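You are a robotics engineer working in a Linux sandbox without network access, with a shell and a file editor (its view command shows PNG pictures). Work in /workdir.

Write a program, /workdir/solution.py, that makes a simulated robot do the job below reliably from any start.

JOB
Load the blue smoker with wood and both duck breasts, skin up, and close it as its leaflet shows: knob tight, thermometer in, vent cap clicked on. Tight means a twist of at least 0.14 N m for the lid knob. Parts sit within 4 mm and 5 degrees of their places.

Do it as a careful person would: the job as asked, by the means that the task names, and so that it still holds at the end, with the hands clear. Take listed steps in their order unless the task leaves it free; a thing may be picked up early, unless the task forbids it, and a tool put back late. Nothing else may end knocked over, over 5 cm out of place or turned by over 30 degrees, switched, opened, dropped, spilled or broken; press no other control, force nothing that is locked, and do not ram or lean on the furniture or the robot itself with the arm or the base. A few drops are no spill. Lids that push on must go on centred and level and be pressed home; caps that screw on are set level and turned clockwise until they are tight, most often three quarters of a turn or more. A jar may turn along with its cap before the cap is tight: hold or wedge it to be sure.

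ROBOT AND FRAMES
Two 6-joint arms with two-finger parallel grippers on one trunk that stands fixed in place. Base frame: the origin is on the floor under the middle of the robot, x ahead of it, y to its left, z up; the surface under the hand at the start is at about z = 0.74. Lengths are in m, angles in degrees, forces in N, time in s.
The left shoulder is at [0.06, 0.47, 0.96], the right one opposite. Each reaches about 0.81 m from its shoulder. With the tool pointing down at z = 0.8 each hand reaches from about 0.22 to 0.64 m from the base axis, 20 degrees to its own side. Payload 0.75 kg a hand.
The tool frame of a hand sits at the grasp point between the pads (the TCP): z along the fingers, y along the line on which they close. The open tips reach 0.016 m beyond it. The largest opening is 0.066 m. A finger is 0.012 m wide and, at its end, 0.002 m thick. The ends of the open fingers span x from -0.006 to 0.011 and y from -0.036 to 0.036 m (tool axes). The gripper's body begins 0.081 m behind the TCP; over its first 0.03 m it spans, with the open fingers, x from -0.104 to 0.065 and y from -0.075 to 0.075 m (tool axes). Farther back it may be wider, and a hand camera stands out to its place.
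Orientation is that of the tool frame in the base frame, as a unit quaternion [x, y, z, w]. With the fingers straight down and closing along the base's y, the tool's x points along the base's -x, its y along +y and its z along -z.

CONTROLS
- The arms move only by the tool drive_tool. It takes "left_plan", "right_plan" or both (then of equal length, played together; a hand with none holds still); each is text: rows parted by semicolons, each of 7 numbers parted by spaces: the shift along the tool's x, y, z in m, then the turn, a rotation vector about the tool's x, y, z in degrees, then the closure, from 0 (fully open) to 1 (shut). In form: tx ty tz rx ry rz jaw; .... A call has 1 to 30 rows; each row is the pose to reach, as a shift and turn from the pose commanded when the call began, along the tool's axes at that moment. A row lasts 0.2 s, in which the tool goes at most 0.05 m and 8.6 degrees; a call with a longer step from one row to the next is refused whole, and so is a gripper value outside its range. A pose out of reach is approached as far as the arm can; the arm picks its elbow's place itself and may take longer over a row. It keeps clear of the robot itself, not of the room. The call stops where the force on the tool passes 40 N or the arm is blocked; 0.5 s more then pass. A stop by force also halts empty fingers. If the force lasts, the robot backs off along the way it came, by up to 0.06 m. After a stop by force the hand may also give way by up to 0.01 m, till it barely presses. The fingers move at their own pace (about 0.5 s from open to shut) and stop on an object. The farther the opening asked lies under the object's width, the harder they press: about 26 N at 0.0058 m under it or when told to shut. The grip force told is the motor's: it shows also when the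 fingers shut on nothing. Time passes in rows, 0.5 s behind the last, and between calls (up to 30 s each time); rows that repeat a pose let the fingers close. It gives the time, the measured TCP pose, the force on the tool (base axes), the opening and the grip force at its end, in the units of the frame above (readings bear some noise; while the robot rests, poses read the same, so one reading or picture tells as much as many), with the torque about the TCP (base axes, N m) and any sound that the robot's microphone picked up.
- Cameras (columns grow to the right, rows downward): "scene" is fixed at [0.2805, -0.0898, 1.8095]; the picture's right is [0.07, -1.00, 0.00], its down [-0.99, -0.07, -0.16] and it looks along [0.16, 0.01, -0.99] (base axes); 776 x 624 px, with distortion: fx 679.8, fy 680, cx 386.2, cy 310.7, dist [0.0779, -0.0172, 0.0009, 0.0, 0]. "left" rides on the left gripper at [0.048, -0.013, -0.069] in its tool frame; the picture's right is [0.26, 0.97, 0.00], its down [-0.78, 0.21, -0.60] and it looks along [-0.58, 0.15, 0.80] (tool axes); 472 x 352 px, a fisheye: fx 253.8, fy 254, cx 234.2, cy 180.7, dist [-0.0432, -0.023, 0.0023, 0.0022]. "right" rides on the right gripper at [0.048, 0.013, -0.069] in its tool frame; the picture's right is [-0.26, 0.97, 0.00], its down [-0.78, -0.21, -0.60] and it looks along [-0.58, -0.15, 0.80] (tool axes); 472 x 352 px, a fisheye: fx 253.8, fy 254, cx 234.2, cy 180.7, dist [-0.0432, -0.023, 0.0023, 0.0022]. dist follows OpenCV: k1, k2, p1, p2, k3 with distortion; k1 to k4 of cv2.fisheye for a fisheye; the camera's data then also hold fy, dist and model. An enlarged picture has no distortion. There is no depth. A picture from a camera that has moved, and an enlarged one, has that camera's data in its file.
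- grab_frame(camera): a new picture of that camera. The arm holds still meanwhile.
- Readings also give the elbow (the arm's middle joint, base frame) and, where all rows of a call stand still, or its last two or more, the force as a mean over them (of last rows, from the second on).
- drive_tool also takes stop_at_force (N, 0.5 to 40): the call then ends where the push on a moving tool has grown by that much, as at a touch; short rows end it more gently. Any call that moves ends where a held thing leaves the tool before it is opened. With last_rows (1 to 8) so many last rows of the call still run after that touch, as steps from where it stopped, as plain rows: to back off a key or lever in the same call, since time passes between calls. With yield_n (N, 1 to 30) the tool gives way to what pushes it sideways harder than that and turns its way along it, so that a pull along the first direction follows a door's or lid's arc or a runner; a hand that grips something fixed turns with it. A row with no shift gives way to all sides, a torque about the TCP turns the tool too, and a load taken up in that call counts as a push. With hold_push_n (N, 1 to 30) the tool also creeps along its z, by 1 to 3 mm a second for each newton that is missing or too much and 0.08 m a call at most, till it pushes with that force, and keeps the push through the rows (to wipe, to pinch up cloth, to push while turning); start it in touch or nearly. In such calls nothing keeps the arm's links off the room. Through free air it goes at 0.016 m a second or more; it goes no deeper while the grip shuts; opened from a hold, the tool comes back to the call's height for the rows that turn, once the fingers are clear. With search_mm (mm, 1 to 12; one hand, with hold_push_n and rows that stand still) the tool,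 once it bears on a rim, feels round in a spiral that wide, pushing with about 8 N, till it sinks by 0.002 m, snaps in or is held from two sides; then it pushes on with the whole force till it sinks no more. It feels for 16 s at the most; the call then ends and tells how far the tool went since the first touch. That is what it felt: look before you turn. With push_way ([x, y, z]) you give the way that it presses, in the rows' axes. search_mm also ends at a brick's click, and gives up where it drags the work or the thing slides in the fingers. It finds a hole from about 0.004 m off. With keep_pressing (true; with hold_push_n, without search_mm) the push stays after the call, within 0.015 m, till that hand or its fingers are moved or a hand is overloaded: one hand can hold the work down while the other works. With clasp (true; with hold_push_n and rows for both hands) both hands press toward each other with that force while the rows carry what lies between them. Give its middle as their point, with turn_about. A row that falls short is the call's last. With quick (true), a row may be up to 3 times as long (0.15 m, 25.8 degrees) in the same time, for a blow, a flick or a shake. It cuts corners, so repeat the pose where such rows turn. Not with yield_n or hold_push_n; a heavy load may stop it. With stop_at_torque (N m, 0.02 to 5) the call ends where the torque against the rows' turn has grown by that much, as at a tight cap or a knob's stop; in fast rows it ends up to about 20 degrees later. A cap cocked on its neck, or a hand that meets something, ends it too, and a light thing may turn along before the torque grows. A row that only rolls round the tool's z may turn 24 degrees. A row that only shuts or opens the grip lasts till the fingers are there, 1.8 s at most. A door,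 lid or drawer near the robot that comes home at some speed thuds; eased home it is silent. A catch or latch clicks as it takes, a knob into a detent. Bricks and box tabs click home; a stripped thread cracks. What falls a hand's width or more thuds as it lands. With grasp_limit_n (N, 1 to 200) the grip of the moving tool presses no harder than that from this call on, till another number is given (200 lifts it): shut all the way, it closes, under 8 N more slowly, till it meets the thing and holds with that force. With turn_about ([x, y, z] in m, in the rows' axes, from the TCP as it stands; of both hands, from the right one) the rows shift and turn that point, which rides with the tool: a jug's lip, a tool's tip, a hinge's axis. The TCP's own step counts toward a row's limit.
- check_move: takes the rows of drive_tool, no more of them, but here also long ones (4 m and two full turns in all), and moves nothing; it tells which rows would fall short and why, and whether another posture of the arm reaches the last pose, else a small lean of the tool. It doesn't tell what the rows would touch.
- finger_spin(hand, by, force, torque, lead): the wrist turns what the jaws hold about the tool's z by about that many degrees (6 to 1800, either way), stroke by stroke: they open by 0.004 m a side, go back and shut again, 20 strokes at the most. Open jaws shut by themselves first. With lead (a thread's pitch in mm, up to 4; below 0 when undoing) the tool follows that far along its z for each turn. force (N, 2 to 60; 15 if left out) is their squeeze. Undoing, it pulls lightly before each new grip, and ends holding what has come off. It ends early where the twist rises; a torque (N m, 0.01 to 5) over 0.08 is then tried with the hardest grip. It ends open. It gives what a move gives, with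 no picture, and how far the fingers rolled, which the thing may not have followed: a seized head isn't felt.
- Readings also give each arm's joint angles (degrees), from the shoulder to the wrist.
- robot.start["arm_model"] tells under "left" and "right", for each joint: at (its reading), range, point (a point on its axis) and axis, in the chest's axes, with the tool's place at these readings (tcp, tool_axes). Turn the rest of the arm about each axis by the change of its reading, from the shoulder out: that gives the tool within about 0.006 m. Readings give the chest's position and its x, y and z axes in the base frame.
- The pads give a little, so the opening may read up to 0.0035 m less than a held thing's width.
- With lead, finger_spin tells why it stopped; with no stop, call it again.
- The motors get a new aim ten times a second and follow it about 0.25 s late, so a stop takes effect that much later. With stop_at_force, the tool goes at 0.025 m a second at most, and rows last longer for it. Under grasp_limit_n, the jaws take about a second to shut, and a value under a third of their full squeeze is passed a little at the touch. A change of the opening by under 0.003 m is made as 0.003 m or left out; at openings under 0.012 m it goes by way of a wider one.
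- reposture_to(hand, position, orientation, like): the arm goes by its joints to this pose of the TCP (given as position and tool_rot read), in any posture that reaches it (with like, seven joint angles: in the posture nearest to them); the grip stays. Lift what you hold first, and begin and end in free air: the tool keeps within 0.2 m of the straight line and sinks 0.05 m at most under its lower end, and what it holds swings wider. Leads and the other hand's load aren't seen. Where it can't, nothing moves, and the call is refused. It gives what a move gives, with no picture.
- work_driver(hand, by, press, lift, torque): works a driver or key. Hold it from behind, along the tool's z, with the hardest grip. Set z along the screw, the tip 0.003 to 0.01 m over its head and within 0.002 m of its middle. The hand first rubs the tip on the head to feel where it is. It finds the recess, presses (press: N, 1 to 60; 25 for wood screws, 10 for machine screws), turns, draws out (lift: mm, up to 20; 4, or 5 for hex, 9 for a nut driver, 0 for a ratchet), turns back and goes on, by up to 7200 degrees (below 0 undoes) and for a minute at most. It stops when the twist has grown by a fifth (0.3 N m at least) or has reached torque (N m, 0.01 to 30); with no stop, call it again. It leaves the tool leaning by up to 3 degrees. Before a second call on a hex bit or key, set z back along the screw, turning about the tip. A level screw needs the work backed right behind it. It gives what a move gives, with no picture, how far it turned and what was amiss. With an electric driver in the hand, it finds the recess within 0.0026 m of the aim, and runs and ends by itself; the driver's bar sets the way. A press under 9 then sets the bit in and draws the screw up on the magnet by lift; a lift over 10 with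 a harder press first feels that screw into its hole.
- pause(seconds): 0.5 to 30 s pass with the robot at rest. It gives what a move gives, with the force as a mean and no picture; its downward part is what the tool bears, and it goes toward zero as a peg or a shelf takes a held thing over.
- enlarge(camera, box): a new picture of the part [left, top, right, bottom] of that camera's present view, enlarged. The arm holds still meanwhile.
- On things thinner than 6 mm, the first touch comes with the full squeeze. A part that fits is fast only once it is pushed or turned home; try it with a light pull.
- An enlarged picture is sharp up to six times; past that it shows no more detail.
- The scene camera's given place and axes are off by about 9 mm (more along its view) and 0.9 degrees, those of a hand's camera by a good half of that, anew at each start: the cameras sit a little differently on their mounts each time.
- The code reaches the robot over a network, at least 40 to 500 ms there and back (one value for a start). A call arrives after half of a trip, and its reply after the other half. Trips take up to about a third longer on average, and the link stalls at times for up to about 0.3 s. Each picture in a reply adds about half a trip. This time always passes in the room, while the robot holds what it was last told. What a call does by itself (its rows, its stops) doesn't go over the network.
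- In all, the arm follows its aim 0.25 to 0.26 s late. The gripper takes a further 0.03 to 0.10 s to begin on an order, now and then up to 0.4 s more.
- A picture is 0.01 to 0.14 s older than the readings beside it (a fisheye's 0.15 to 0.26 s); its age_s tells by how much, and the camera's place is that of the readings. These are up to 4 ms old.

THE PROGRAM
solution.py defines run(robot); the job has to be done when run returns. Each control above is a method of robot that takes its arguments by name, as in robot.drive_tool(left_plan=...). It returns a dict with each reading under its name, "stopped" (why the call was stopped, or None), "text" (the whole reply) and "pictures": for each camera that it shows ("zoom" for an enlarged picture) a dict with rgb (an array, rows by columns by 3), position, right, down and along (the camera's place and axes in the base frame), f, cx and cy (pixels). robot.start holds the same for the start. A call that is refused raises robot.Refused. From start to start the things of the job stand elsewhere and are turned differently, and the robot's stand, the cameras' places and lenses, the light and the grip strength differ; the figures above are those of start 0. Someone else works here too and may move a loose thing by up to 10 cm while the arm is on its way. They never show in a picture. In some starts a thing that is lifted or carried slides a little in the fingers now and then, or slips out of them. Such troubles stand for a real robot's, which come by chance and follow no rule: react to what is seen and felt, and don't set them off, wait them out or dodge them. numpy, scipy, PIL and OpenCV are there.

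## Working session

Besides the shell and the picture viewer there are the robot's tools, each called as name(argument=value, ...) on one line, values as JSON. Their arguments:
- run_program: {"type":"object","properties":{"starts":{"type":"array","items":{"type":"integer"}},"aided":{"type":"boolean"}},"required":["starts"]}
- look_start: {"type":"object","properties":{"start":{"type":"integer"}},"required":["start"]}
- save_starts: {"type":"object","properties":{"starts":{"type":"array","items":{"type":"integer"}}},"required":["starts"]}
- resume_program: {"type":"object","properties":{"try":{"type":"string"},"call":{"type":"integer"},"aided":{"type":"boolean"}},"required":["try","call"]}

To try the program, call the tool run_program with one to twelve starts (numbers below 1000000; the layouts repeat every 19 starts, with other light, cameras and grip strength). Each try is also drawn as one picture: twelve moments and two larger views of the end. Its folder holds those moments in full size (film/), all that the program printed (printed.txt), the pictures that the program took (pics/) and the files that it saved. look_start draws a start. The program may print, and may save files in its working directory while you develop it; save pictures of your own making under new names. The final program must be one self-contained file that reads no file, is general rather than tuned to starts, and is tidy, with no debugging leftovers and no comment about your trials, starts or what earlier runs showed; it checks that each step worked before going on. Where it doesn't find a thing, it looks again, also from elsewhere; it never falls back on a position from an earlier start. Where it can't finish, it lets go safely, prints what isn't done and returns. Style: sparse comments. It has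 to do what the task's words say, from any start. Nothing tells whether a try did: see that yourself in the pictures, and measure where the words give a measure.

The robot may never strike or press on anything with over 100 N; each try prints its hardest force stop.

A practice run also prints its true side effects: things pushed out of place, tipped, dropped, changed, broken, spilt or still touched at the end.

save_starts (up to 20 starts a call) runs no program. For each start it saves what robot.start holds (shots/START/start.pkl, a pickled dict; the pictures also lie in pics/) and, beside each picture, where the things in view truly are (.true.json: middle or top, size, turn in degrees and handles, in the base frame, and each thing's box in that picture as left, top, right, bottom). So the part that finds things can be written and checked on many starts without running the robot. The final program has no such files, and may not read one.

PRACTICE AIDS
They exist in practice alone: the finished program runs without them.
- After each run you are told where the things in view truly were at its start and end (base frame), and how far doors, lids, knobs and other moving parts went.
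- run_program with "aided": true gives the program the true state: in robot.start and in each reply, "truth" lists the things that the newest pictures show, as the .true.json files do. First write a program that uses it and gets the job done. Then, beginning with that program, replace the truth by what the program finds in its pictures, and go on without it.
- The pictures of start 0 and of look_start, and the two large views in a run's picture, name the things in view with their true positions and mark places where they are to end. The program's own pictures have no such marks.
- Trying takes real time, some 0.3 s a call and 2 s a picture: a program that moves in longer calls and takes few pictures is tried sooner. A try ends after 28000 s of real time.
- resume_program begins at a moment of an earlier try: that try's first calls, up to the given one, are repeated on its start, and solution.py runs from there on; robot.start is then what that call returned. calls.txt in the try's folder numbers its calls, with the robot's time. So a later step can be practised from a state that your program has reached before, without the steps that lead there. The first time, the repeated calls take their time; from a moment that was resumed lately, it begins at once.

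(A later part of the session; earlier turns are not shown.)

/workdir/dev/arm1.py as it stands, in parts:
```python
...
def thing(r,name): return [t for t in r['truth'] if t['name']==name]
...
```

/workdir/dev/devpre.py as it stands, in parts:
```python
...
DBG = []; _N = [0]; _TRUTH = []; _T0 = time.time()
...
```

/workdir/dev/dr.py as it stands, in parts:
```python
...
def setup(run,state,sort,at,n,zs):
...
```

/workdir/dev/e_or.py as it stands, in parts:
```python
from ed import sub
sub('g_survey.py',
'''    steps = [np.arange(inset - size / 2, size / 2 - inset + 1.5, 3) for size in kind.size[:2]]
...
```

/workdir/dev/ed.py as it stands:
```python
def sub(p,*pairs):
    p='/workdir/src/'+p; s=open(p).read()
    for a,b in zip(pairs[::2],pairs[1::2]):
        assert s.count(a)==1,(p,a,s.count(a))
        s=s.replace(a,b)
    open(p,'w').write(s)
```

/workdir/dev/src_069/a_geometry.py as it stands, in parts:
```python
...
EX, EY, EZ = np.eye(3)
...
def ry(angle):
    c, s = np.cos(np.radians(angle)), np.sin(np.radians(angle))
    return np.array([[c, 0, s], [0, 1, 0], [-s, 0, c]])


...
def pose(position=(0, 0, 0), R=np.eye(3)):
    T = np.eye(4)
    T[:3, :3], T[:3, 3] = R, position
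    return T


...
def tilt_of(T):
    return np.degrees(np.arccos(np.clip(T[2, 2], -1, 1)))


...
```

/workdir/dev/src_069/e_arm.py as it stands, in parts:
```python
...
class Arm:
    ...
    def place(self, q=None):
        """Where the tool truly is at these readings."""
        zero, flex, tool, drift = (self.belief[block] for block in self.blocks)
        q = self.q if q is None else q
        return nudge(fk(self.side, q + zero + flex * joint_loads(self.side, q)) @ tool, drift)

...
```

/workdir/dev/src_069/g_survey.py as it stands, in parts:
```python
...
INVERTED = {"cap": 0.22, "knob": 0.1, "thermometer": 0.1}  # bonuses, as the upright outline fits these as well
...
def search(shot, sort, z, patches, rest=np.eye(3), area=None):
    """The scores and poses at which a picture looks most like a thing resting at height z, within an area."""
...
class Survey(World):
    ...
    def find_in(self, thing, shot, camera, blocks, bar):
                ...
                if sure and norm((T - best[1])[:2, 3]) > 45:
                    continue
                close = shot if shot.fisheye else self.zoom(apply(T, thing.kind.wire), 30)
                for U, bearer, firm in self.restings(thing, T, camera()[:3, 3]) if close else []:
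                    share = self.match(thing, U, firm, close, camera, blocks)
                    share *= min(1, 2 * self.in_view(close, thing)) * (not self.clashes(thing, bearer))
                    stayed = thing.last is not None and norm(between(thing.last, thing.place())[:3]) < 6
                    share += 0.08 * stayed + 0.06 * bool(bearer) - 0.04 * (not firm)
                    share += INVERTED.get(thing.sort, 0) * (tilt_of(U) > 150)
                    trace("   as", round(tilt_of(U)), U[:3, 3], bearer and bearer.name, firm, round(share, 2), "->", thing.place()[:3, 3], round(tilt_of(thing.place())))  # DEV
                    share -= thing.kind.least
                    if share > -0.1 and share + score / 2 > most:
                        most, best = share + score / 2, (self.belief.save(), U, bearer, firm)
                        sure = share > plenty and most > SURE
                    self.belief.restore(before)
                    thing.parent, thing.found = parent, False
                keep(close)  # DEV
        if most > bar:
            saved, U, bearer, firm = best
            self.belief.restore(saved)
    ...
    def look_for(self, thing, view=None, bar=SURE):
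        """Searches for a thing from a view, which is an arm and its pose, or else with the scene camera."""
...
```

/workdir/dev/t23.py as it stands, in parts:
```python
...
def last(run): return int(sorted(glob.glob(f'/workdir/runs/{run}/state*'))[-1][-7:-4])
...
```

View /workdir/dev/v.png

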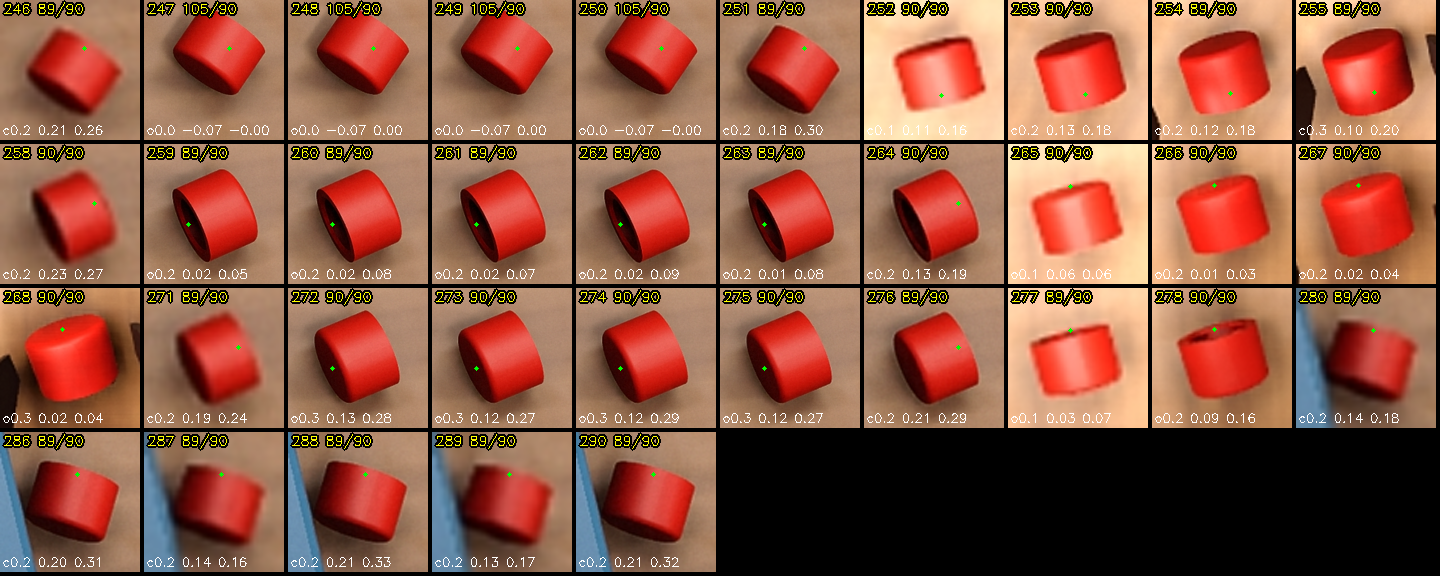

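```bash
cd /workdir/dev; for r in 291 310 295 289; do echo == $r; grep -E "GRASP stand" ../runs/069_start$r/trace.txt | cut -c1-120; done; python3 - <<'E'
from ed import sub
sub('g_survey.py','''                    share += INVERTED.get(thing.sort, 0) * (tilt_of(U) > 150)
''','''                    share += INVERTED.get(thing.sort, 0) * (tilt_of(U) > 150)
                    if thing.sort == "cap" and abs(thing.last[2, 2]) < 0.5:  # on its side, both ends look alike
                        share += 0.07 * thing.last[:3, 2] @ U[:3, 2]
''')
E
grep -n "\.last\b" ../src/*.py | cut -c1-170 | head -30; cat dr.py | head -60
```

```text
== 291
25 GRASP stand left (180, 10, 8) [418.7  14.5 740. ]
898 GRASP stand left (0, 35, 8) [274.4 159.1 739.6]
935 GRASP stand left (86, 32, 0) [499.1  45.  740. ]
950 GRASP stand left (0, 7, 0) [455.3  46.2 740. ]
== 310
28 GRASP stand left (180, 10, 8) [419.   24.6 740. ]
1024 GRASP stand left (0, 35, 8) [275.8 171.3 739.4]
1058 GRASP stand left (86, 32, 0) [501.7  46.4 740. ]
== 295
26 GRASP stand left (0, 0, 8) [393.1  64.  740. ]
932 GRASP stand left (180, 10, 8) [257.2 166.6 739.6]
967 GRASP stand left (-91, 18, 0) [471.   60.2 740. ]
== 289
32 GRASP stand right (0, 0, 8) [422.7 -69.4 740. ]
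947 GRASP stand right (180, 20, 8) [ 411.1 -200.3  739.8]
../src/f_world.py:17:        self.slot, self.origin, self.last, self.sighting = None, None, None, (np.nan, self.place())
../src/f_world.py:43:        self.last, self.found = self.place(), False
../src/f_world.py:45:            self.sighting = np.nan, self.last
../src/g_survey.py:196:            way = norm(places - thing.last[:2, 3], axis=2)
../src/g_survey.py:204:        sort, last, board = thing.sort, thing.last, self.things["board"]
../src/g_survey.py:227:        free, usual = shot.free.copy(), -90 if thing.last is None else yaw_of(thing.last)
../src/g_survey.py:238:        sided = thing.sort in SYMMETRY and not thing.slot and (thing.sort != "stand" or thing.last is None)
../src/g_survey.py:261:        if thing.last is None:
../src/g_survey.py:277:        least = 120 * (thing.sort in WIDE and thing.last is not None)
../src/g_survey.py:319:        most, sure, plenty = 0, False, 0.26 if thing.sort in WIDE and thing.last is not None else 0.12
../src/g_survey.py:329:                    stayed = thing.last is not None and norm(between(thing.last, thing.place())[:3]) < 6
../src/g_survey.py:332:                    if thing.sort == "cap" and abs(thing.last[2, 2]) < 0.5:  # on its side, both ends look alike
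../src/g_survey.py:333:                        share += 0.07 * thing.last[:3, 2] @ U[:3, 2]
../src/g_survey.py:369:        last = (400, 0) if thing.last is None else thing.last[:2, 3]
../src/g_survey.py:389:            if not thing.found and thing.last is not None and self.look_for(thing) <= SURE:
../src/g_survey.py:408:                    thing.sought = thing.last is not None and thing.sort not in ("pan", "lid")  # it may be covered
../src/k_job.py:333:                    thing.sought, thing.sighting = False, (np.nan, thing.last)
# dr.py RUN.. [-v] [only]: replays the search for a dropped flat part on stored pictures
from ls import *
from sv import load
import re,time
def cases(prefixes):
    for d in sorted(sum((glob.glob(f'/workdir/runs/{p}*') for p in prefixes),[])):
        L=open(d+'/trace.txt').read().split('\n'); pend=None; state=None; prev=None
        for i,l in enumerate(L):
            if ' STATE ' in l and not pend: state=int(l.split()[0])
            if 'FORCED DROP' in l: pend=l.split()[3]; at=np.array(re.findall(r'-?\d+\.?\d*',l.split('[')[1]),float)
            elif '!!!' in l and 'slipped out' in l or '!!!' in l and 'left the' in l:
                g=[x for x in L[:i] if ' GRASP ' in x][-1].split()[2]
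                if g in ('guard','grid','lid'): pend=g; at=None
            m=re.search(r'SURVEY #(\d+)',l)
            if m and pend:
                zs=[]
                for k in L[i+1:]:
                    if 'SURVEY' in k or ' STATE ' in k: break
                    z=re.search(r'zoom #(\d+)',k)
                    if z: zs.append(int(z.group(1)))
                yield d.split('/')[-1],state,pend,at,(prev,int(m.group(1))),zs; pend=None
            if m: prev=int(m.group(1))
def setup(run,state,sort,at,n,zs):
    j=loaded(run,state); s0=load(run,n[0]); s=load(run,n[1]); s.free=s.free0; j.overview=s; s.T=j.scene_camera(); j.tones=s.tones
    Z=[]
    for k in zs:
        try: z=load(run,k); z.free=z.free0; Z.append(z)
        except IndexError: pass
    def zoom(points,margin):
        def cover(z):
            z.T=j.scene_camera(); u=z.project(points); return (min(20,np.minimum(u,z.size-u).min()),z.lens['f'])
        return max(Z+[s],key=cover)
    j.zoom=zoom
    th=j.things[sort]; then=th.place(); tr=[t for t in s.d['truth'] if NAMES.get(t['name'])==sort][0]
    at=np.array(tr['centre'])*1000+[10,10,0] if at is None else at
    th.parent=None; th.belief.put(sort,flat(at[0],at[1],tr['yaw']+5),[5]*6); j.mislay(th); th.sighting=(s0.tones,then)
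    return j,s,th,tr
def error(j,s,th,tr):
    p=[t for t in s.d['truth'] if NAMES.get(t['name'])=='pan'][0]; pan=j.things['pan']
    mid=lambda t: apply(t.place(),[0,0,t.kind.size[2]/2])
    return mid(th)-mid(pan)-(np.array(tr['centre'])-p['centre'])*1000, wrap(yaw_of(th.place())-yaw_of(pan.place())-tr['yaw']+p['yaw'],180)
if __name__=='__main__':
    A=[a for a in sys.argv[1:] if a[0]!='-']; VERB[0]='-v' in sys.argv; ims=[]
    for c in cases(A[0].split(',')):
        if len(A)>1 and not any(re.search(a,c[0]+c[2]) for a in A[1:]): continue
        j,s,th,tr=setup(*c); t0=time.time()
        m=j.look_for(th); e,y=error(j,s,th,tr)
        ok=th.found and norm(e[:2])<5 and abs(e[2])<8 and abs(tilt_of(th.place())-tr['tilt'])<7
        print('ok ' if ok else 'BAD',c[0][-3:],c[2],'merit %.2f'%m,th.found,th.parent and th.parent.name,'err',e,'yaw %.1f'%y,'tilt %.0f true'%tilt_of(th.place()),tr['tilt'],'%.0fs'%(time.time()-t0),flush=True)
        DBG.clear()
        if th.found and '-p' in sys.argv:
            z=j.zoom(apply(th.place(),th.kind.wire),0); j.fit_thing(z,j.scene_camera,['scene'],th,2); ims.append(label(show(z,DBG,360/z.size.max()),c[0][-3:]+c[2])); DBG.clear()
    if ims: pack(ims)
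```

```bash
cd /workdir/dev; cat > dl.py <<'E'
# dl.py RUN state prev survey z1 z2.. : search for a cap laid on its side, believed to point either way
from dr import *
for run,state,n,zs in (('069_start284',713,(246,258),range(259,265)),('069_start284',748,(258,271),range(272,277)),('068_start274',818,(261,273),range(274,279))):
    state=max(int(re.search(r'state(\d+)',f).group(1)) for f in glob.glob(f'/workdir/runs/{run}/state*.pkl') if int(re.search(r'state(\d+)',f).group(1))<=state)
    for sgn in (1,-1):
        j,s,th,tr=setup(run,state,'cap',None,n,list(zs)); T=s.d['state']['cap'][1]
        th.last=pose([9,5,0])@(T if sgn>0 else T@pose(17*EZ,ry(180)))
        m=j.look_for(th); print(run,n,sgn,round(m,2),round(th.last[:3,2]@th.place()[:3,2],2)); DBG.clear()
E
python3 dl.py; cd ..; cat src/a_geometry.py src/d_belief.py src/e_arm.py | grep -v '# DEV$'
```

```text
069_start284 (246, 258) 1 0.78 1.0
069_start284 (246, 258) -1 0.66 -1.0
069_start284 (258, 271) 1 0.8 1.0
069_start284 (258, 271) -1 0.69 1.0
068_start274 (261, 273) 1 0.66 1.0
068_start274 (261, 273) -1 0.59 1.0
"""Loads and closes the duck smoker. Lengths are in mm, angles in degrees."""
import itertools
import re
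from contextlib import suppress
from functools import lru_cache

import cv2
import numpy as np
from numpy.linalg import inv, norm
from scipy.ndimage import gaussian_filter1d, median_filter
from scipy.spatial import ConvexHull
from scipy.spatial.transform import Rotation

EX, EY, EZ = np.eye(3)
TABLE = 740.0
DOWN = np.diag([-1.0, 1.0, -1.0])


class Trouble(Exception):
    """A step did not work out."""


# ---------------------------------------------------------------- geometry

def turn(vector):
    return cv2.Rodrigues(np.radians(np.asarray(vector, float)))[0]


def turn_of(R):
    return np.degrees(Rotation.from_matrix(R[:3, :3]).as_rotvec())


def rx(angle):
    c, s = np.cos(np.radians(angle)), np.sin(np.radians(angle))
    return np.array([[1, 0, 0], [0, c, -s], [0, s, c]])


def ry(angle):
    c, s = np.cos(np.radians(angle)), np.sin(np.radians(angle))
    return np.array([[c, 0, s], [0, 1, 0], [-s, 0, c]])


def rz(angle):
    c, s = np.cos(np.radians(angle)), np.sin(np.radians(angle))
    return np.array([[c, -s, 0], [s, c, 0], [0, 0, 1]])


def wrap(angle, period=360):
    return (angle + period / 2) % period - period / 2


def unit(v):
    return v / (norm(v, axis=-1, keepdims=True) + 1e-12)


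def pose(position=(0, 0, 0), R=np.eye(3)):
    T = np.eye(4)
    T[:3, :3], T[:3, 3] = R, position
    return T


def flat(x, y, yaw, z=TABLE):
    return pose([x, y, z], rz(yaw))


def yaw_of(T):
    return np.degrees(np.arctan2(T[1, 0] - T[0, 1], T[0, 0] + T[1, 1]))


def tilt_of(T):
    return np.degrees(np.arccos(np.clip(T[2, 2], -1, 1)))


def is_tipped(T):
    return bool(tilt_of(T) > 45)


def apply(T, points):
    return np.asarray(points, float) @ T[:3, :3].T + T[:3, 3]


def nudge(T, step):
    return pose(T[:3, 3] + step[:3], turn(step[3:]) @ T[:3, :3])


def between(A, B):
    return np.r_[B[:3, 3] - A[:3, 3], turn_of(B[:3, :3] @ A[:3, :3].T)]


def raised(T, height):
    return pose(T[:3, 3] + height * EZ, T[:3, :3])


def at_height(T, z):
    return raised(T, z - T[2, 3])


def creases_of(hull):
    """The ends of a hull's edges, the faces on their two sides and the cosine between these."""
    face, slot = np.nonzero(hull.neighbors > np.arange(len(hull.neighbors))[:, None])
    faces = face, hull.neighbors[face, slot]
    ends = [hull.points[hull.simplices[face, (slot + k) % 3]] for k in (1, 2)]
    return ends, faces, (hull.equations[faces[0], :3] * hull.equations[faces[1], :3]).sum(1)


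class Solid:
    """The convex hull of some corners."""

    def __init__(self, corners):
        self.corners = np.array(corners, float)
        self.hull = ConvexHull(self.corners)
        self.planes = np.unique(self.hull.equations.round(4), axis=0)

    def wire(self):
        ends, _, cosine = creases_of(self.hull)
        return np.vstack([np.linspace(a, b, int(norm(b - a) / 6) + 2) for a, b, c in zip(*ends, cosine) if c < 0.999])

    def gap(self, points):
        return (points @ self.planes[:, :3].T + self.planes[:, 3]).max(-1)

    def crossing(self, eye, points, grow):
        """Where the rays to the points enter (1 is the point itself); inf if they miss."""
        height = self.planes[:, :3] @ eye + self.planes[:, 3] - grow
        rate = (points - eye) @ self.planes[:, :3].T + 1e-9
        t = -height / rate
        enter, leave = np.where(rate < 0, t, 0).max(1), np.where(rate > 0, t, np.inf).min(1)
        return np.where(enter < leave, enter, np.inf)


class Body:
    """A rigid shape made of solids."""

    def __init__(self, solids):
        self.solids = solids
        self.wire = np.unique(np.vstack([solid.wire() for solid in solids]).round(1), axis=0)
        self.low, self.high = self.wire.min(0), self.wire.max(0)
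        self.middle, self.radius = (self.low + self.high) / 2, norm(self.high - self.low) / 2

    def lowest(self, T):
        return (self.wire @ T[2, :3]).min() + T[2, 3]

    def lying(self, R, x, y, z):
        """The pose turned by R with the middle over a point and the lowest corner at height z."""
        return pose(np.r_[[x, y] - (R @ self.middle)[:2], z - self.lowest(pose(R=R))], R)

    def gap_to(self, points, far):
        points = points[((points > self.low - far) & (points < self.high + far)).all(1)]
        return min([far] + [solid.gap(points).min() for solid in self.solids if len(points)])

    def gap(self, T, other, U, far=30):
        """About the distance between this body at T and another at U, up to far."""
        into = inv(U) @ T
        if norm(apply(into, self.middle) - other.middle) > self.radius + other.radius + far:
            return far
        return min(other.gap_to(apply(into, self.wire), far), self.gap_to(apply(inv(into), other.wire), far))


def heights(points, layout):
    """The height of the topmost surface over some points of the table; layout lists (body, pose)."""
    eye, points = np.r_[points[0, :2], 1e5], np.c_[points[:, :2], np.full(len(points), TABLE)]
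    hits = [solid.crossing(apply(inv(T), eye), apply(inv(T), points), 0) for body, T in layout for solid in body.solids]
    return eye[2] + np.minimum(1, np.min(hits, 0)) * (TABLE - eye[2])


def box(xs, ys, zs):
    return Solid(list(itertools.product(xs, ys, zs)))


def slab(a, b, z0, z1):
    return box((-a, a), (-b, b), (z0, z1))


def drum(r, z0, z1, y=0):
    return Solid([rz(a) @ [r, 0, z] + y * EY for a in range(0, 360, 30) for z in (z0, z1)])


# ---------------------------------------------------------------- arm geometry

UPPER, BEND, FORE, HAND = 305.85, 11.227, 300.0, 199.7


def chain(side, q):
    """The tool's pose, and a point on and the direction of each joint's axis."""
    waist = rz(q[0])
    forearm = waist @ ry(q[1] + q[2])
    rolled = forearm @ rz(q[3])
    tool = rolled @ ry(q[4]) @ rz(q[5])
    shoulder = np.array([60, 470 * side, 960.0])
    elbow = shoulder + UPPER * (waist @ ry(q[1] + BEND))[:, 2]
    wrist = elbow + FORE * forearm[:, 2]
    return (pose(wrist + HAND * tool[:, 2], tool), np.array([shoulder, shoulder, elbow, wrist, wrist, wrist]),
            np.array([EZ, waist[:, 1], waist[:, 1], forearm[:, 2], rolled[:, 1], tool[:, 2]]))


def fk(side, q):
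    return chain(side, q)[0]


def jacobian(side, q):
    T, points, axes = chain(side, q)
    return np.r_[np.radians(np.cross(axes, T[:3, 3] - points).T), axes.T]


def ik(side, T):
    w = T[:3, 3] - HAND * T[:3, 2] - [60, 470 * side, 960]
    cosine = (w @ w - UPPER ** 2 - FORE ** 2) / (2 * UPPER * FORE)
    if abs(cosine) >= 1:
        return None
    bend = np.arccos(cosine)
    upper = np.arctan2(np.hypot(w[0], w[1]), w[2]) - np.arctan2(FORE * np.sin(bend), UPPER + FORE * cosine)
    waist, upper, bend = np.degrees([np.arctan2(w[1], w[0]), upper, bend])
    M = (rz(waist) @ ry(upper + bend)).T @ T[:3, :3]
    wrist = [np.arctan2(M[1, 2], M[0, 2]), np.arccos(np.clip(M[2, 2], -1, 1)), np.arctan2(M[2, 1], -M[2, 0])]
    return np.r_[waist, upper - BEND, bend + BEND, np.degrees(wrist)]


def joint_loads(side, q):
    """How much of the arm's weight each joint bears, about 1 at full stretch."""
    outward = fk(side, q)[:3, 2] @ rz(q[0])[:, 0]
    upper, fore = np.sin(np.radians([q[1] + BEND, q[1] + q[2]]))
    return np.array([0, 0.6 * upper + 0.4 * fore + 0.1 * outward, fore + 0.25 * outward, 0, outward, 0])


# ---------------------------------------------------------------- estimation

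class Belief:
    """An extended Kalman filter over named vectors and poses."""

    def __init__(self):
        self.value, self.slots, self.cov = {}, {}, np.zeros((0, 0))

    def __getitem__(self, name):
        return self.value[name]

    def save(self):
        return dict(self.value), self.cov.copy()

    def restore(self, saved):
        self.value, self.cov = dict(saved[0]), saved[1].copy()

    def moved(self, name, step):
        value = self.value[name]
        return nudge(value, step) if value.ndim == 2 else value + step

    def put(self, name, value, sd):
        """Sets a block afresh, independent of all others."""
        if name not in self.slots:
            self.slots[name] = np.arange(len(sd)) + len(self.cov)
            self.cov = np.pad(self.cov, (0, len(sd)))
        slot = self.slots[name]
        self.value[name] = value
        self.cov[slot], self.cov[:, slot] = 0, 0
        self.cov[slot, slot] = np.square(sd)

    def blur(self, name, sd):
        self.cov[self.slots[name], self.slots[name]] += np.square(sd)

    def fade(self, name, keep, sd):
        slot = self.slots[name]
        self.value[name] = self.value[name] * keep
        self.cov[slot] *= keep
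        self.cov[:, slot] *= keep
        self.blur(name, np.sqrt(1 - keep ** 2) * np.array(sd))

    def slope(self, function, names):
        """A pose that depends on the named blocks, and its derivative."""
        T, H = function(), np.zeros((6, len(self.cov)))
        for name in set(names):
            saved = self.value[name]
            for column, step in zip(self.slots[name], np.eye(len(self.slots[name])) * 1e-3):
                self.value[name] = self.moved(name, step)
                H[:, column] = between(T, function()) * 1e3
                self.value[name] = saved
        return T, H

    def derive(self, name, function, names, sd):
        """Replaces a pose by a function of the present state."""
        T, H = self.slope(function, names)
        slot, cross = self.slots[name], H @ self.cov
        self.cov[slot], self.cov[:, slot] = cross, cross.T
        self.cov[np.ix_(slot, slot)] = cross @ H.T + np.diag(np.square(sd))
        self.value[name] = T

    def absorb(self, H, spread, step, information):
        """Takes in a step that was fitted with spread as its prior."""
        gain = self.cov @ H.T
        change = gain @ np.linalg.solve(spread, step)
        self.cov = self.cov - gain @ np.linalg.solve(information @ spread + np.eye(len(step)), information) @ gain.T
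        self.cov = (self.cov + self.cov.T) / 2
        self.value = {name: self.moved(name, change[slot]) for name, slot in self.slots.items()}


# ---------------------------------------------------------------- arm control

# Reading minus command of each joint once it has moved up, or down, its range.
LAG = np.array([[-0.14, 0.12], [0.41, 3.35], [-0.1, 0.8], [-0.15, 0.15], [-0.22, 0.34], [-0.33, 0.28]])
GIVE = np.array([0.23, 0.24, 0.24, 0.5, 0.5, 0.5])  # degrees per N m
LEARNING = np.array([0.35, 0.7, 0.5, 0.3, 0.3, 0.3])
LIMITS = np.array([[-165, -95, 24, -165, 8, -172], [165, 69, 172, 165, 123, 172]])
DRIFT = [1, 1, 1, 0.25, 0.25, 0.25]
OPEN = 66


class Stopped(Trouble):
    """A move ended early."""


class Arm:
    """One arm, with its friction and with the errors of its readings as parts of the belief."""

    def __init__(self, robot, belief, name):
        self.robot, self.belief, self.name = robot, belief, name
        self.side = side = 1 if name == "left" else -1
        self.signs = np.array([-side, 1, 1, -side, 1, -side])
        self.blocks = [(name, part) for part in ("zero", "flex", "tool", "drift")]
        self.mount = name, "mount"
        self.q, self.held, self.hold, self.jaw, self.blame = None, None, None, 0.0, 0
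        self.parked = self.synced = self.calibrated = self.clicked = False
        self.way, self.extra, self.load = np.zeros(6, int), np.zeros((6, 2)), np.zeros(3)
        self.forget()
        self.read(robot.start)
        self.aim = self.q - self.lag(self.q)

    def forget(self):
        """Drops all that is known of the errors of the readings and of where the camera sits."""
        belief, side, self.calibrated = self.belief, self.side, False
        belief.put(self.blocks[0], np.zeros(6), [1.2, 1.5, 1.5, 3, 2.5, 2.5])
        belief.put(self.blocks[1], np.zeros(6), [0.8] * 6)
        belief.put(self.blocks[2], np.eye(4), [2, 2, 3, 0.4, 0.4, 0.4])
        belief.put(self.blocks[3], np.zeros(6), DRIFT)
        axes = np.c_[[0.256 * side, 0.9667, 0], [-0.7756, 0.2054 * side, -0.5969], [-0.577, 0.1528 * side, 0.8023]]
        belief.put(self.mount, pose([47.8, -12.6 * side, -70], turn(turn_of(axes))), [4, 4, 4, 0.35, 0.35, 0.35])

    def read(self, reply):
        name = self.name
        T = pose(np.array(reply[name + "_position"]) * 1000, Rotation.from_quat(reply[name + "_tool_rot"]).as_matrix())
        q = np.delete(reply[name + "_joint angles"], 2) * self.signs
        J = jacobian(self.side, q)
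        q = q + np.linalg.solve(J.T @ J + 1.3 * np.eye(6), J.T @ between(fk(self.side, q), T))
        if self.q is not None:
            self.belief.fade(self.blocks[3], np.exp(-norm((q - self.q) * [1, 1, 1, 0.6, 0.6, 0.4]) / 40), DRIFT)
        self.q, self.reply, self.width = q, reply, reply[name + "_gripper_width"] * 1000
        self.clicked |= bool(re.search("heard:.*(snap|click)", reply.get("text", "")))

    def twist(self):
        """The torque that resists a clockwise turn, in N m."""
        return -self.place()[:3, 2] @ self.reply[self.name + "_torque"]

    def place(self, q=None):
        """Where the tool truly is at these readings."""
        zero, flex, tool, drift = (self.belief[block] for block in self.blocks)
        q = self.q if q is None else q
        return nudge(fk(self.side, q + zero + flex * joint_loads(self.side, q)) @ tool, drift)

    def camera(self):
        return self.place() @ self.belief[self.mount]

    def doubt(self):
        """The variance of the direction in which the camera looks."""
        _, H = self.belief.slope(self.camera, self.blocks + [self.mount])
        return np.trace((H @ self.belief.cov @ H.T)[3:, 3:])

    def joints_for(self, T):
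        zero, flex, tool, drift = (self.belief[block] for block in self.blocks)
        q = ik(self.side, nudge(T, -drift) @ inv(tool))
        if q is not None:
            q = q - zero - flex * joint_loads(self.side, q - zero)
            if ((q > LIMITS[0]) & (q < LIMITS[1])).all():
                return q
        return None

    def over(self, T, z):
        """The pose T at another height, drawn toward the shoulder as far as the reach demands."""
        back = unit(np.r_[[60, 470 * self.side] - T[:2, 3], np.zeros(4)])
        for pull in range(0, 150, 10):
            U = nudge(at_height(T, z), pull * back)
            q = self.joints_for(U)
            if q is not None and q[2] > 36:
                return U
        return at_height(T, z)

    def lag(self, q, way=None):
        way, scale = self.way if way is None else way, np.ones(6)
        scale[1:3] = np.maximum(0.2, joint_loads(self.side, q)[1:3])
        torque = np.degrees(self.load @ jacobian(self.side, q)[:3]) / 1000
        return LAG[range(6), way] * scale + self.extra[range(6), way] + GIVE * torque

    def path(self, A, B, step=25):
        """Readings along a straight, eased move, turning whichever way the wrist allows."""
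        yaw = yaw_of(B[:3, :3] @ A[:3, :3].T)
        rest, shift = turn_of(rz(-yaw) @ B[:3, :3] @ A[:3, :3].T), B[:3, 3] - A[:3, 3]
        for angle in (yaw, yaw - np.copysign(360, yaw)):
            count = int(1.5 * max(norm(shift), 3.5 * abs(angle), 3.5 * norm(rest)) / step) + 2
            t = np.linspace(0, 1, count + 1)
            path = [self.joints_for(pose(A[:3, 3] + s * shift, rz(s * angle) @ turn(s * rest) @ A[:3, :3]))
                    for s in t * t * (3 - 2 * t)]
            if all(q is not None for q in path) and abs(np.diff(path, axis=0)).max() < 25:
                return path[1:]
        return None

    def play(self, aims, **options):
        """Sends commanded joint angles as rows."""
        for first in range(0, len(aims), 30):
            origin, part = inv(fk(self.side, self.aim)), aims[first:first + 30]
            steps = [origin @ fk(self.side, q) for q in part]
            rows = "; ".join(" ".join(f"{v:.6f}" for v in (*D[:3, 3] / 1000, *turn_of(D), self.jaw)) for D in steps)
            self.read(self.robot.drive_tool(**{self.name + "_plan": rows}, **options))
            self.aim, self.parked = part[-1], False
            if self.reply["stopped"] or "out of reach" in self.reply["text"]:
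                self.lose_aim()
                raise Stopped(f"the {self.name} arm stopped: {self.reply['stopped'] or 'out of reach'}")

    def lose_aim(self):
        self.aim, self.synced = self.q - [0, 1.8, 0.3, 0, 0, 0], False

    def relax(self):
        """Takes the strain off the arm, so that it stays put when it lets go."""
        self.load, self.extra = np.zeros(3), np.zeros((6, 2))
        self.play(list(np.linspace(self.aim, self.q - (self.lag(self.q, 0) + self.lag(self.q, 1)) / 2, 4)[1:]))

    def follow(self, path, learn=True, **options):
        """Moves the readings along a path, commanding each joint ahead by its friction."""
        last, aims, asked = self.q, [self.aim], np.zeros(6, bool)
        for k, q in enumerate(path):
            way = self.way
            moves = abs((path[min(2, len(path) - 1)] if k < 2 else q) - last) > 0.04
            self.way = np.where(moves, (path[min(2, len(path) - 1)] if k < 2 else q) < last, way)
            stages = [self.q, q] if k == 0 and (way != self.way).any() else [q]
            last, asked = np.where(moves & (k > 1), q, last), asked | moves
            for stage in stages:
                aim = np.where(asked, stage - self.lag(stage), aims[-1])
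                step = between(fk(self.side, aims[-1]), fk(self.side, aim))
                aims += list(np.linspace(aims[-1], aim, int(max(norm(step[:3]) / 45, norm(step[3:]) / 8)) + 2)[1:])
        self.play(aims[1:] + aims[-1:], **options)
        if learn and self.synced:
            self.extra[range(6), self.way] += np.clip(self.q - path[-1], -1.5, 1.5) * asked * LEARNING
        elif learn:
            self.aim = self.aim + (self.q - path[-1]) * asked

    def go(self, T, step=25, **options):
        path = self.path(self.place(), T, step)
        if path is None:
            raise Trouble(f"the {self.name} arm cannot reach {T[:3, 3].round()}")
        self.follow(path, **options)

    def joints_to_shift(self, point, miss, spared=()):
        """The change of the joints that shifts a point of the tool, sparing the shoulder and elbow, which stick."""
        weight, cost = np.array([1, 1, 0.5, 0.8, 0.8, 0.8]), np.array([0.5, 0.5, 1.0, 0.2, 0.2, 0.2])
        J, cost[list(spared)] = jacobian(self.side, self.q), 1e3
        J[:3] += np.radians(np.cross(J[3:].T, self.place()[:3, :3] @ point).T)
        J = J * weight[:, None]
        for _ in range(3):
            change = np.linalg.solve(J.T @ J + np.diag(cost ** 2), J.T @ (miss * weight))
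            cost[abs(change) < [0.04, 0.12, 0.45, 0, 0, 0]] = 1e3
        return change

    def creep(self, T, point=TIP, stir=0.0, **options):
        """A short move of a point of the tool, which may circle on its way; returns how far it stays off."""
        miss = between(self.place() @ pose(point), T @ pose(point))
        count = 28 if stir else int(norm(miss[:3]) / 3) + 1
        t = np.linspace(0, 1, count + 1)[1:, None]
        path = self.q + t * self.joints_to_shift(point, miss)
        if stir:
            circle = [self.joints_to_shift(point, stir * axis, (1, 2)) for axis in np.eye(6)[:2]]
            path += np.minimum(1, 8 * np.minimum(t, 1 - t)) * np.c_[np.cos(20 * t), np.sin(20 * t)] @ circle
        self.follow(list(path), **options)
        return between(self.place() @ pose(point), T @ pose(point))

    def press(self, force, **options):
        """Pushes straight down for a while."""
        rows = "; ".join([f"0 0 0 0 0 0 {self.jaw}"] * 12)
        self.read(self.robot.drive_tool(**{self.name + "_plan": rows}, hold_push_n=force,
                                        push_way=list(-self.place()[2, :3]), **options))
        self.lose_aim()

    def roll(self, angle, step, **options):
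        """Turns the last joint alone; tells whether it went all the way."""
        count = int(abs(angle) / step) + 1
        try:
            self.play([self.aim + np.eye(6)[5] * angle * (k + 1) / count for k in range(count)], **options)
        except Stopped:
            return False
        return True

    def settle(self, T, tolerance=0.5, point=TIP):
        miss = between(self.place() @ pose(point), T @ pose(point))
        blocked = 0
        for _ in range(3):
            if norm(miss[:2]) < tolerance and abs(miss[2]) < 1 + tolerance and norm(miss[3:]) < 1.3:
                break
            miss = self.creep(T, point)
            blocked += miss[2] < -4
            pressing = self.reply[self.name + "_contact_force"][2] > 19
            if blocked == 3 or (blocked and pressing):
                raise Stopped(f"the {self.name} hand bears on something")
            if pressing:
                break

    def jump(self, T):
        """Goes through free air by the joints, which also sets the command anew."""
        q = self.joints_for(T)
        if q is None:
            raise Trouble(f"the {self.name} arm cannot reach {T[:3, 3].round()}")
        self.way, self.extra = (q < self.q) * 1, np.zeros((6, 2))
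        aim = q - self.lag(q)
        goal = fk(self.side, aim)
        self.read(self.robot.reposture_to(hand=self.name, position=list(goal[:3, 3] / 1000),
                                          orientation=list(Rotation.from_matrix(goal[:3, :3]).as_quat()),
                                          like=list(np.insert(aim * self.signs, 2, 0))))
        self.aim, self.parked, self.synced = aim, False, True
        if self.reply["stopped"]:
            self.lose_aim()
            raise Stopped(f"the {self.name} arm stopped: {self.reply['stopped']}")

    def open(self, width=OPEN):
        self.jaw = 1 - min(width, OPEN) / OPEN
        self.play([self.aim] * 3, grasp_limit_n=200)

    def shut(self, force):
        self.jaw = 1.0
        self.play([self.aim] * 5, grasp_limit_n=force)
```

```bash
cd /workdir/dev; sed -i 's/share += 0.07 \* thing.last\[:3, 2\] @ U\[:3, 2\]/share += 0.1 * thing.last[:3, 2] @ U[:3, 2]/' ../src/g_survey.py; python3 dl.py; cd /workdir; dev/build.sh; awk 'length>120' solution.py; grep -n -i -E "trace|audit|DBG|keep\(|pickle|open\(\"|truth|DEV|start [0-9]|run [0-9]" solution.py; python3 -m pyflakes solution.py 2>&1 | head; grep -n "#" solution.py | grep -v -- "-----" | cut -c1-170; cp solution.py dev/final_070.py; cp -r src dev/src_070
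```

```text
069_start284 (246, 258) 1 0.8 1.0
069_start284 (246, 258) -1 0.65 1.0
069_start284 (258, 271) 1 0.83 1.0
069_start284 (258, 271) -1 0.72 1.0
068_start274 (261, 273) 1 0.69 1.0
068_start274 (261, 273) -1 0.62 1.0
2478 solution.py
689:        return np.trace((H @ self.belief.cov @ H.T)[3:, 3:])
931:        rounds = 4 if np.trace(spread[:3, :3]) > 30 or np.trace(spread[3:, 3:]) > 12 else 2
python3.13: No module named pyflakes
300:# A thing's frame is at the middle of its foot. An edge row holds a point, its tangent, the way
301:# inward, the change of tone expected on going inward (or zeros) and a weight.
377:        self.least = least  # the share of its edges that a true match shows
409:CLOSED = lid_kind((66.9, 101.9, -52.4), (68, 103, -48.4))  # on the pan, the two have one outline
442:SKIRTED = Outline(stack([(55, 88, 0), (56, 94, 26.8), (56, 94, 30)]), SATIN, 150, creases=1)  # a leaning guard's
444:# The leaflet's steps: the sort of part, what bears it, and its place along and above that.
623:# Reading minus command of each joint once it has moved up, or down, its range.
625:GIVE = np.array([0.23, 0.24, 0.24, 0.5, 0.5, 0.5])  # degrees per N m
856:COCKED = {"grid": [pose([-8 * s, 0, 2], ry(14 * s)) for s in (-1, 1)]}  # with one side on the pan's rim
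868:        self.by_feel = self.sort == "duck"  # pale skin hardly shows over steel
893:        if self.misses > 2:  # something else was taken for it, so it may be anywhere
1062:        doubts = (0,) if arm.held and arm.held.kind.size.max() > 150 else (0, 4)  # a wide load hides too much
1098:            if arm and thing.sort == "lid" and not shares[thing]:  # it blinds the hand's camera, so the arm may be off
1118:# Mean and spread of a colour, as tones less those of the table, and what any other colour counts.
1154:INVERTED = {"cap": 0.22, "knob": 0.1, "thermometer": 0.1}  # bonuses, as the upright outline fits these as well
1158:SURE, LIKELY = 0.33, 0.2  # merits of a place found for a thing
1244:    (a, b), reach = kind.size[:2] / 2 - inset, 1.1 if kind is KINDS["duck"] else 2  # a breast has no corners
1265:        self.beyond, self.explored = np.full(CELLS, 20.0), False  # the room where the scene camera does not see
1345:        for wall in PAN_WALLS * (thing.sort == "grid" and self.things["pan"].found):  # its rim looks like the frame
1375:        poses = [at(z)] * (thing.sort != "thermometer" or is_tipped(T))  # it cannot stand on its stem
1376:        if thing.sort in ("knob", "cap") and 45 < tilt_of(T) < 150:  # the search hardly tells which way it points
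1442:                    if thing.sort == "cap" and abs(thing.last[2, 2]) < 0.5:  # on its side, both ends look alike
1495:                if thing.sort in WIDE and not thing.sought:  # it may hide others
1513:                    thing.sought = thing.last is not None and thing.sort not in ("pan", "lid")  # it may be covered
1625:# The height and opening of the fingers and the headings for pushing a thing.
1646:    return (8 - gap) ** 2 / 10 + (14 - hand.gap(T, PLATFORM, np.eye(4), 14)) ** 2 / 25  # the arm shuns its own base
1714:WEIGHTS = {"pan": 12, "lid": 4.6, "guard": 1.8, "duck": 1.6, "stand": 1.3, "grid": 0.7}  # N
1715:GRIPS = {"duck": 5, "cap": 3}  # N; anything else takes the full grip
1716:DEPTHS = {"guard": 17, "grid": 15.5, "lid": 7, "knob": 8, "cap": 10.5, "thermometer": 34}  # from first touch to seat
1717:RESTS = {"block": 7, "guard": 5, "duck": 7, "knob": 4.2, "cap": 5.2, "thermometer": 17}  # higher is not in the seat
1718:LEVEL = {"grid": 3.2, "lid": 2.6}  # the most tilt in the seat
1748:            if view is above and arm.doubt() < 15:  # else it needs a view with more landmarks
1773:        if arm.width > most and thing.sort in GRIPS:  # a light grip stalls if the fingertips rub on something
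1825:        if things and not shares[thing] and not thing.by_feel:  # it gets one fresh grip
1905:        if sort == "guard":  # its skirts have to pass the ledges first
1978:RIGHTING, FLIPPING = 74, 115  # as far as a hand can tip over next to the table, or with a breast on end
2015:        x = (self.things["stand"].place() if self.home is None else self.home)[0, 3] - 86  # leaves room for the stand
2040:        if is_tipped(here):  # it may be laid down in any direction
2092:        direct = thing.sort == "thermometer" and tilt_of(T) < 150  # it can only stand in the lid
2200:            tilt, z = (22, 10) if thing.sort == "duck" else (5, 2)  # a breast may lie on its board
2213:                if thing.sort == "duck":  # it may have slid off the board
2291:            if thing.sort == "cap" and thing.parent is bearer:  # it sits cocked, and only the table levels it again
2326:        if 3.5 < norm((lid.place() - T)[:2, 3]) < 12 and lid.tries < 4:  # further off, the whole smoker was moved
2346:            tries = 5 if thing.sort == "cap" and not self.presses else thing.tries  # the press rights a slight cock
2373:                self.arms[0].clicked = self.arms[1].clicked = False  # the next click will be the cap's
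2466:                if failures == 3:  # the fault may lie in what was learnt about this arm
```

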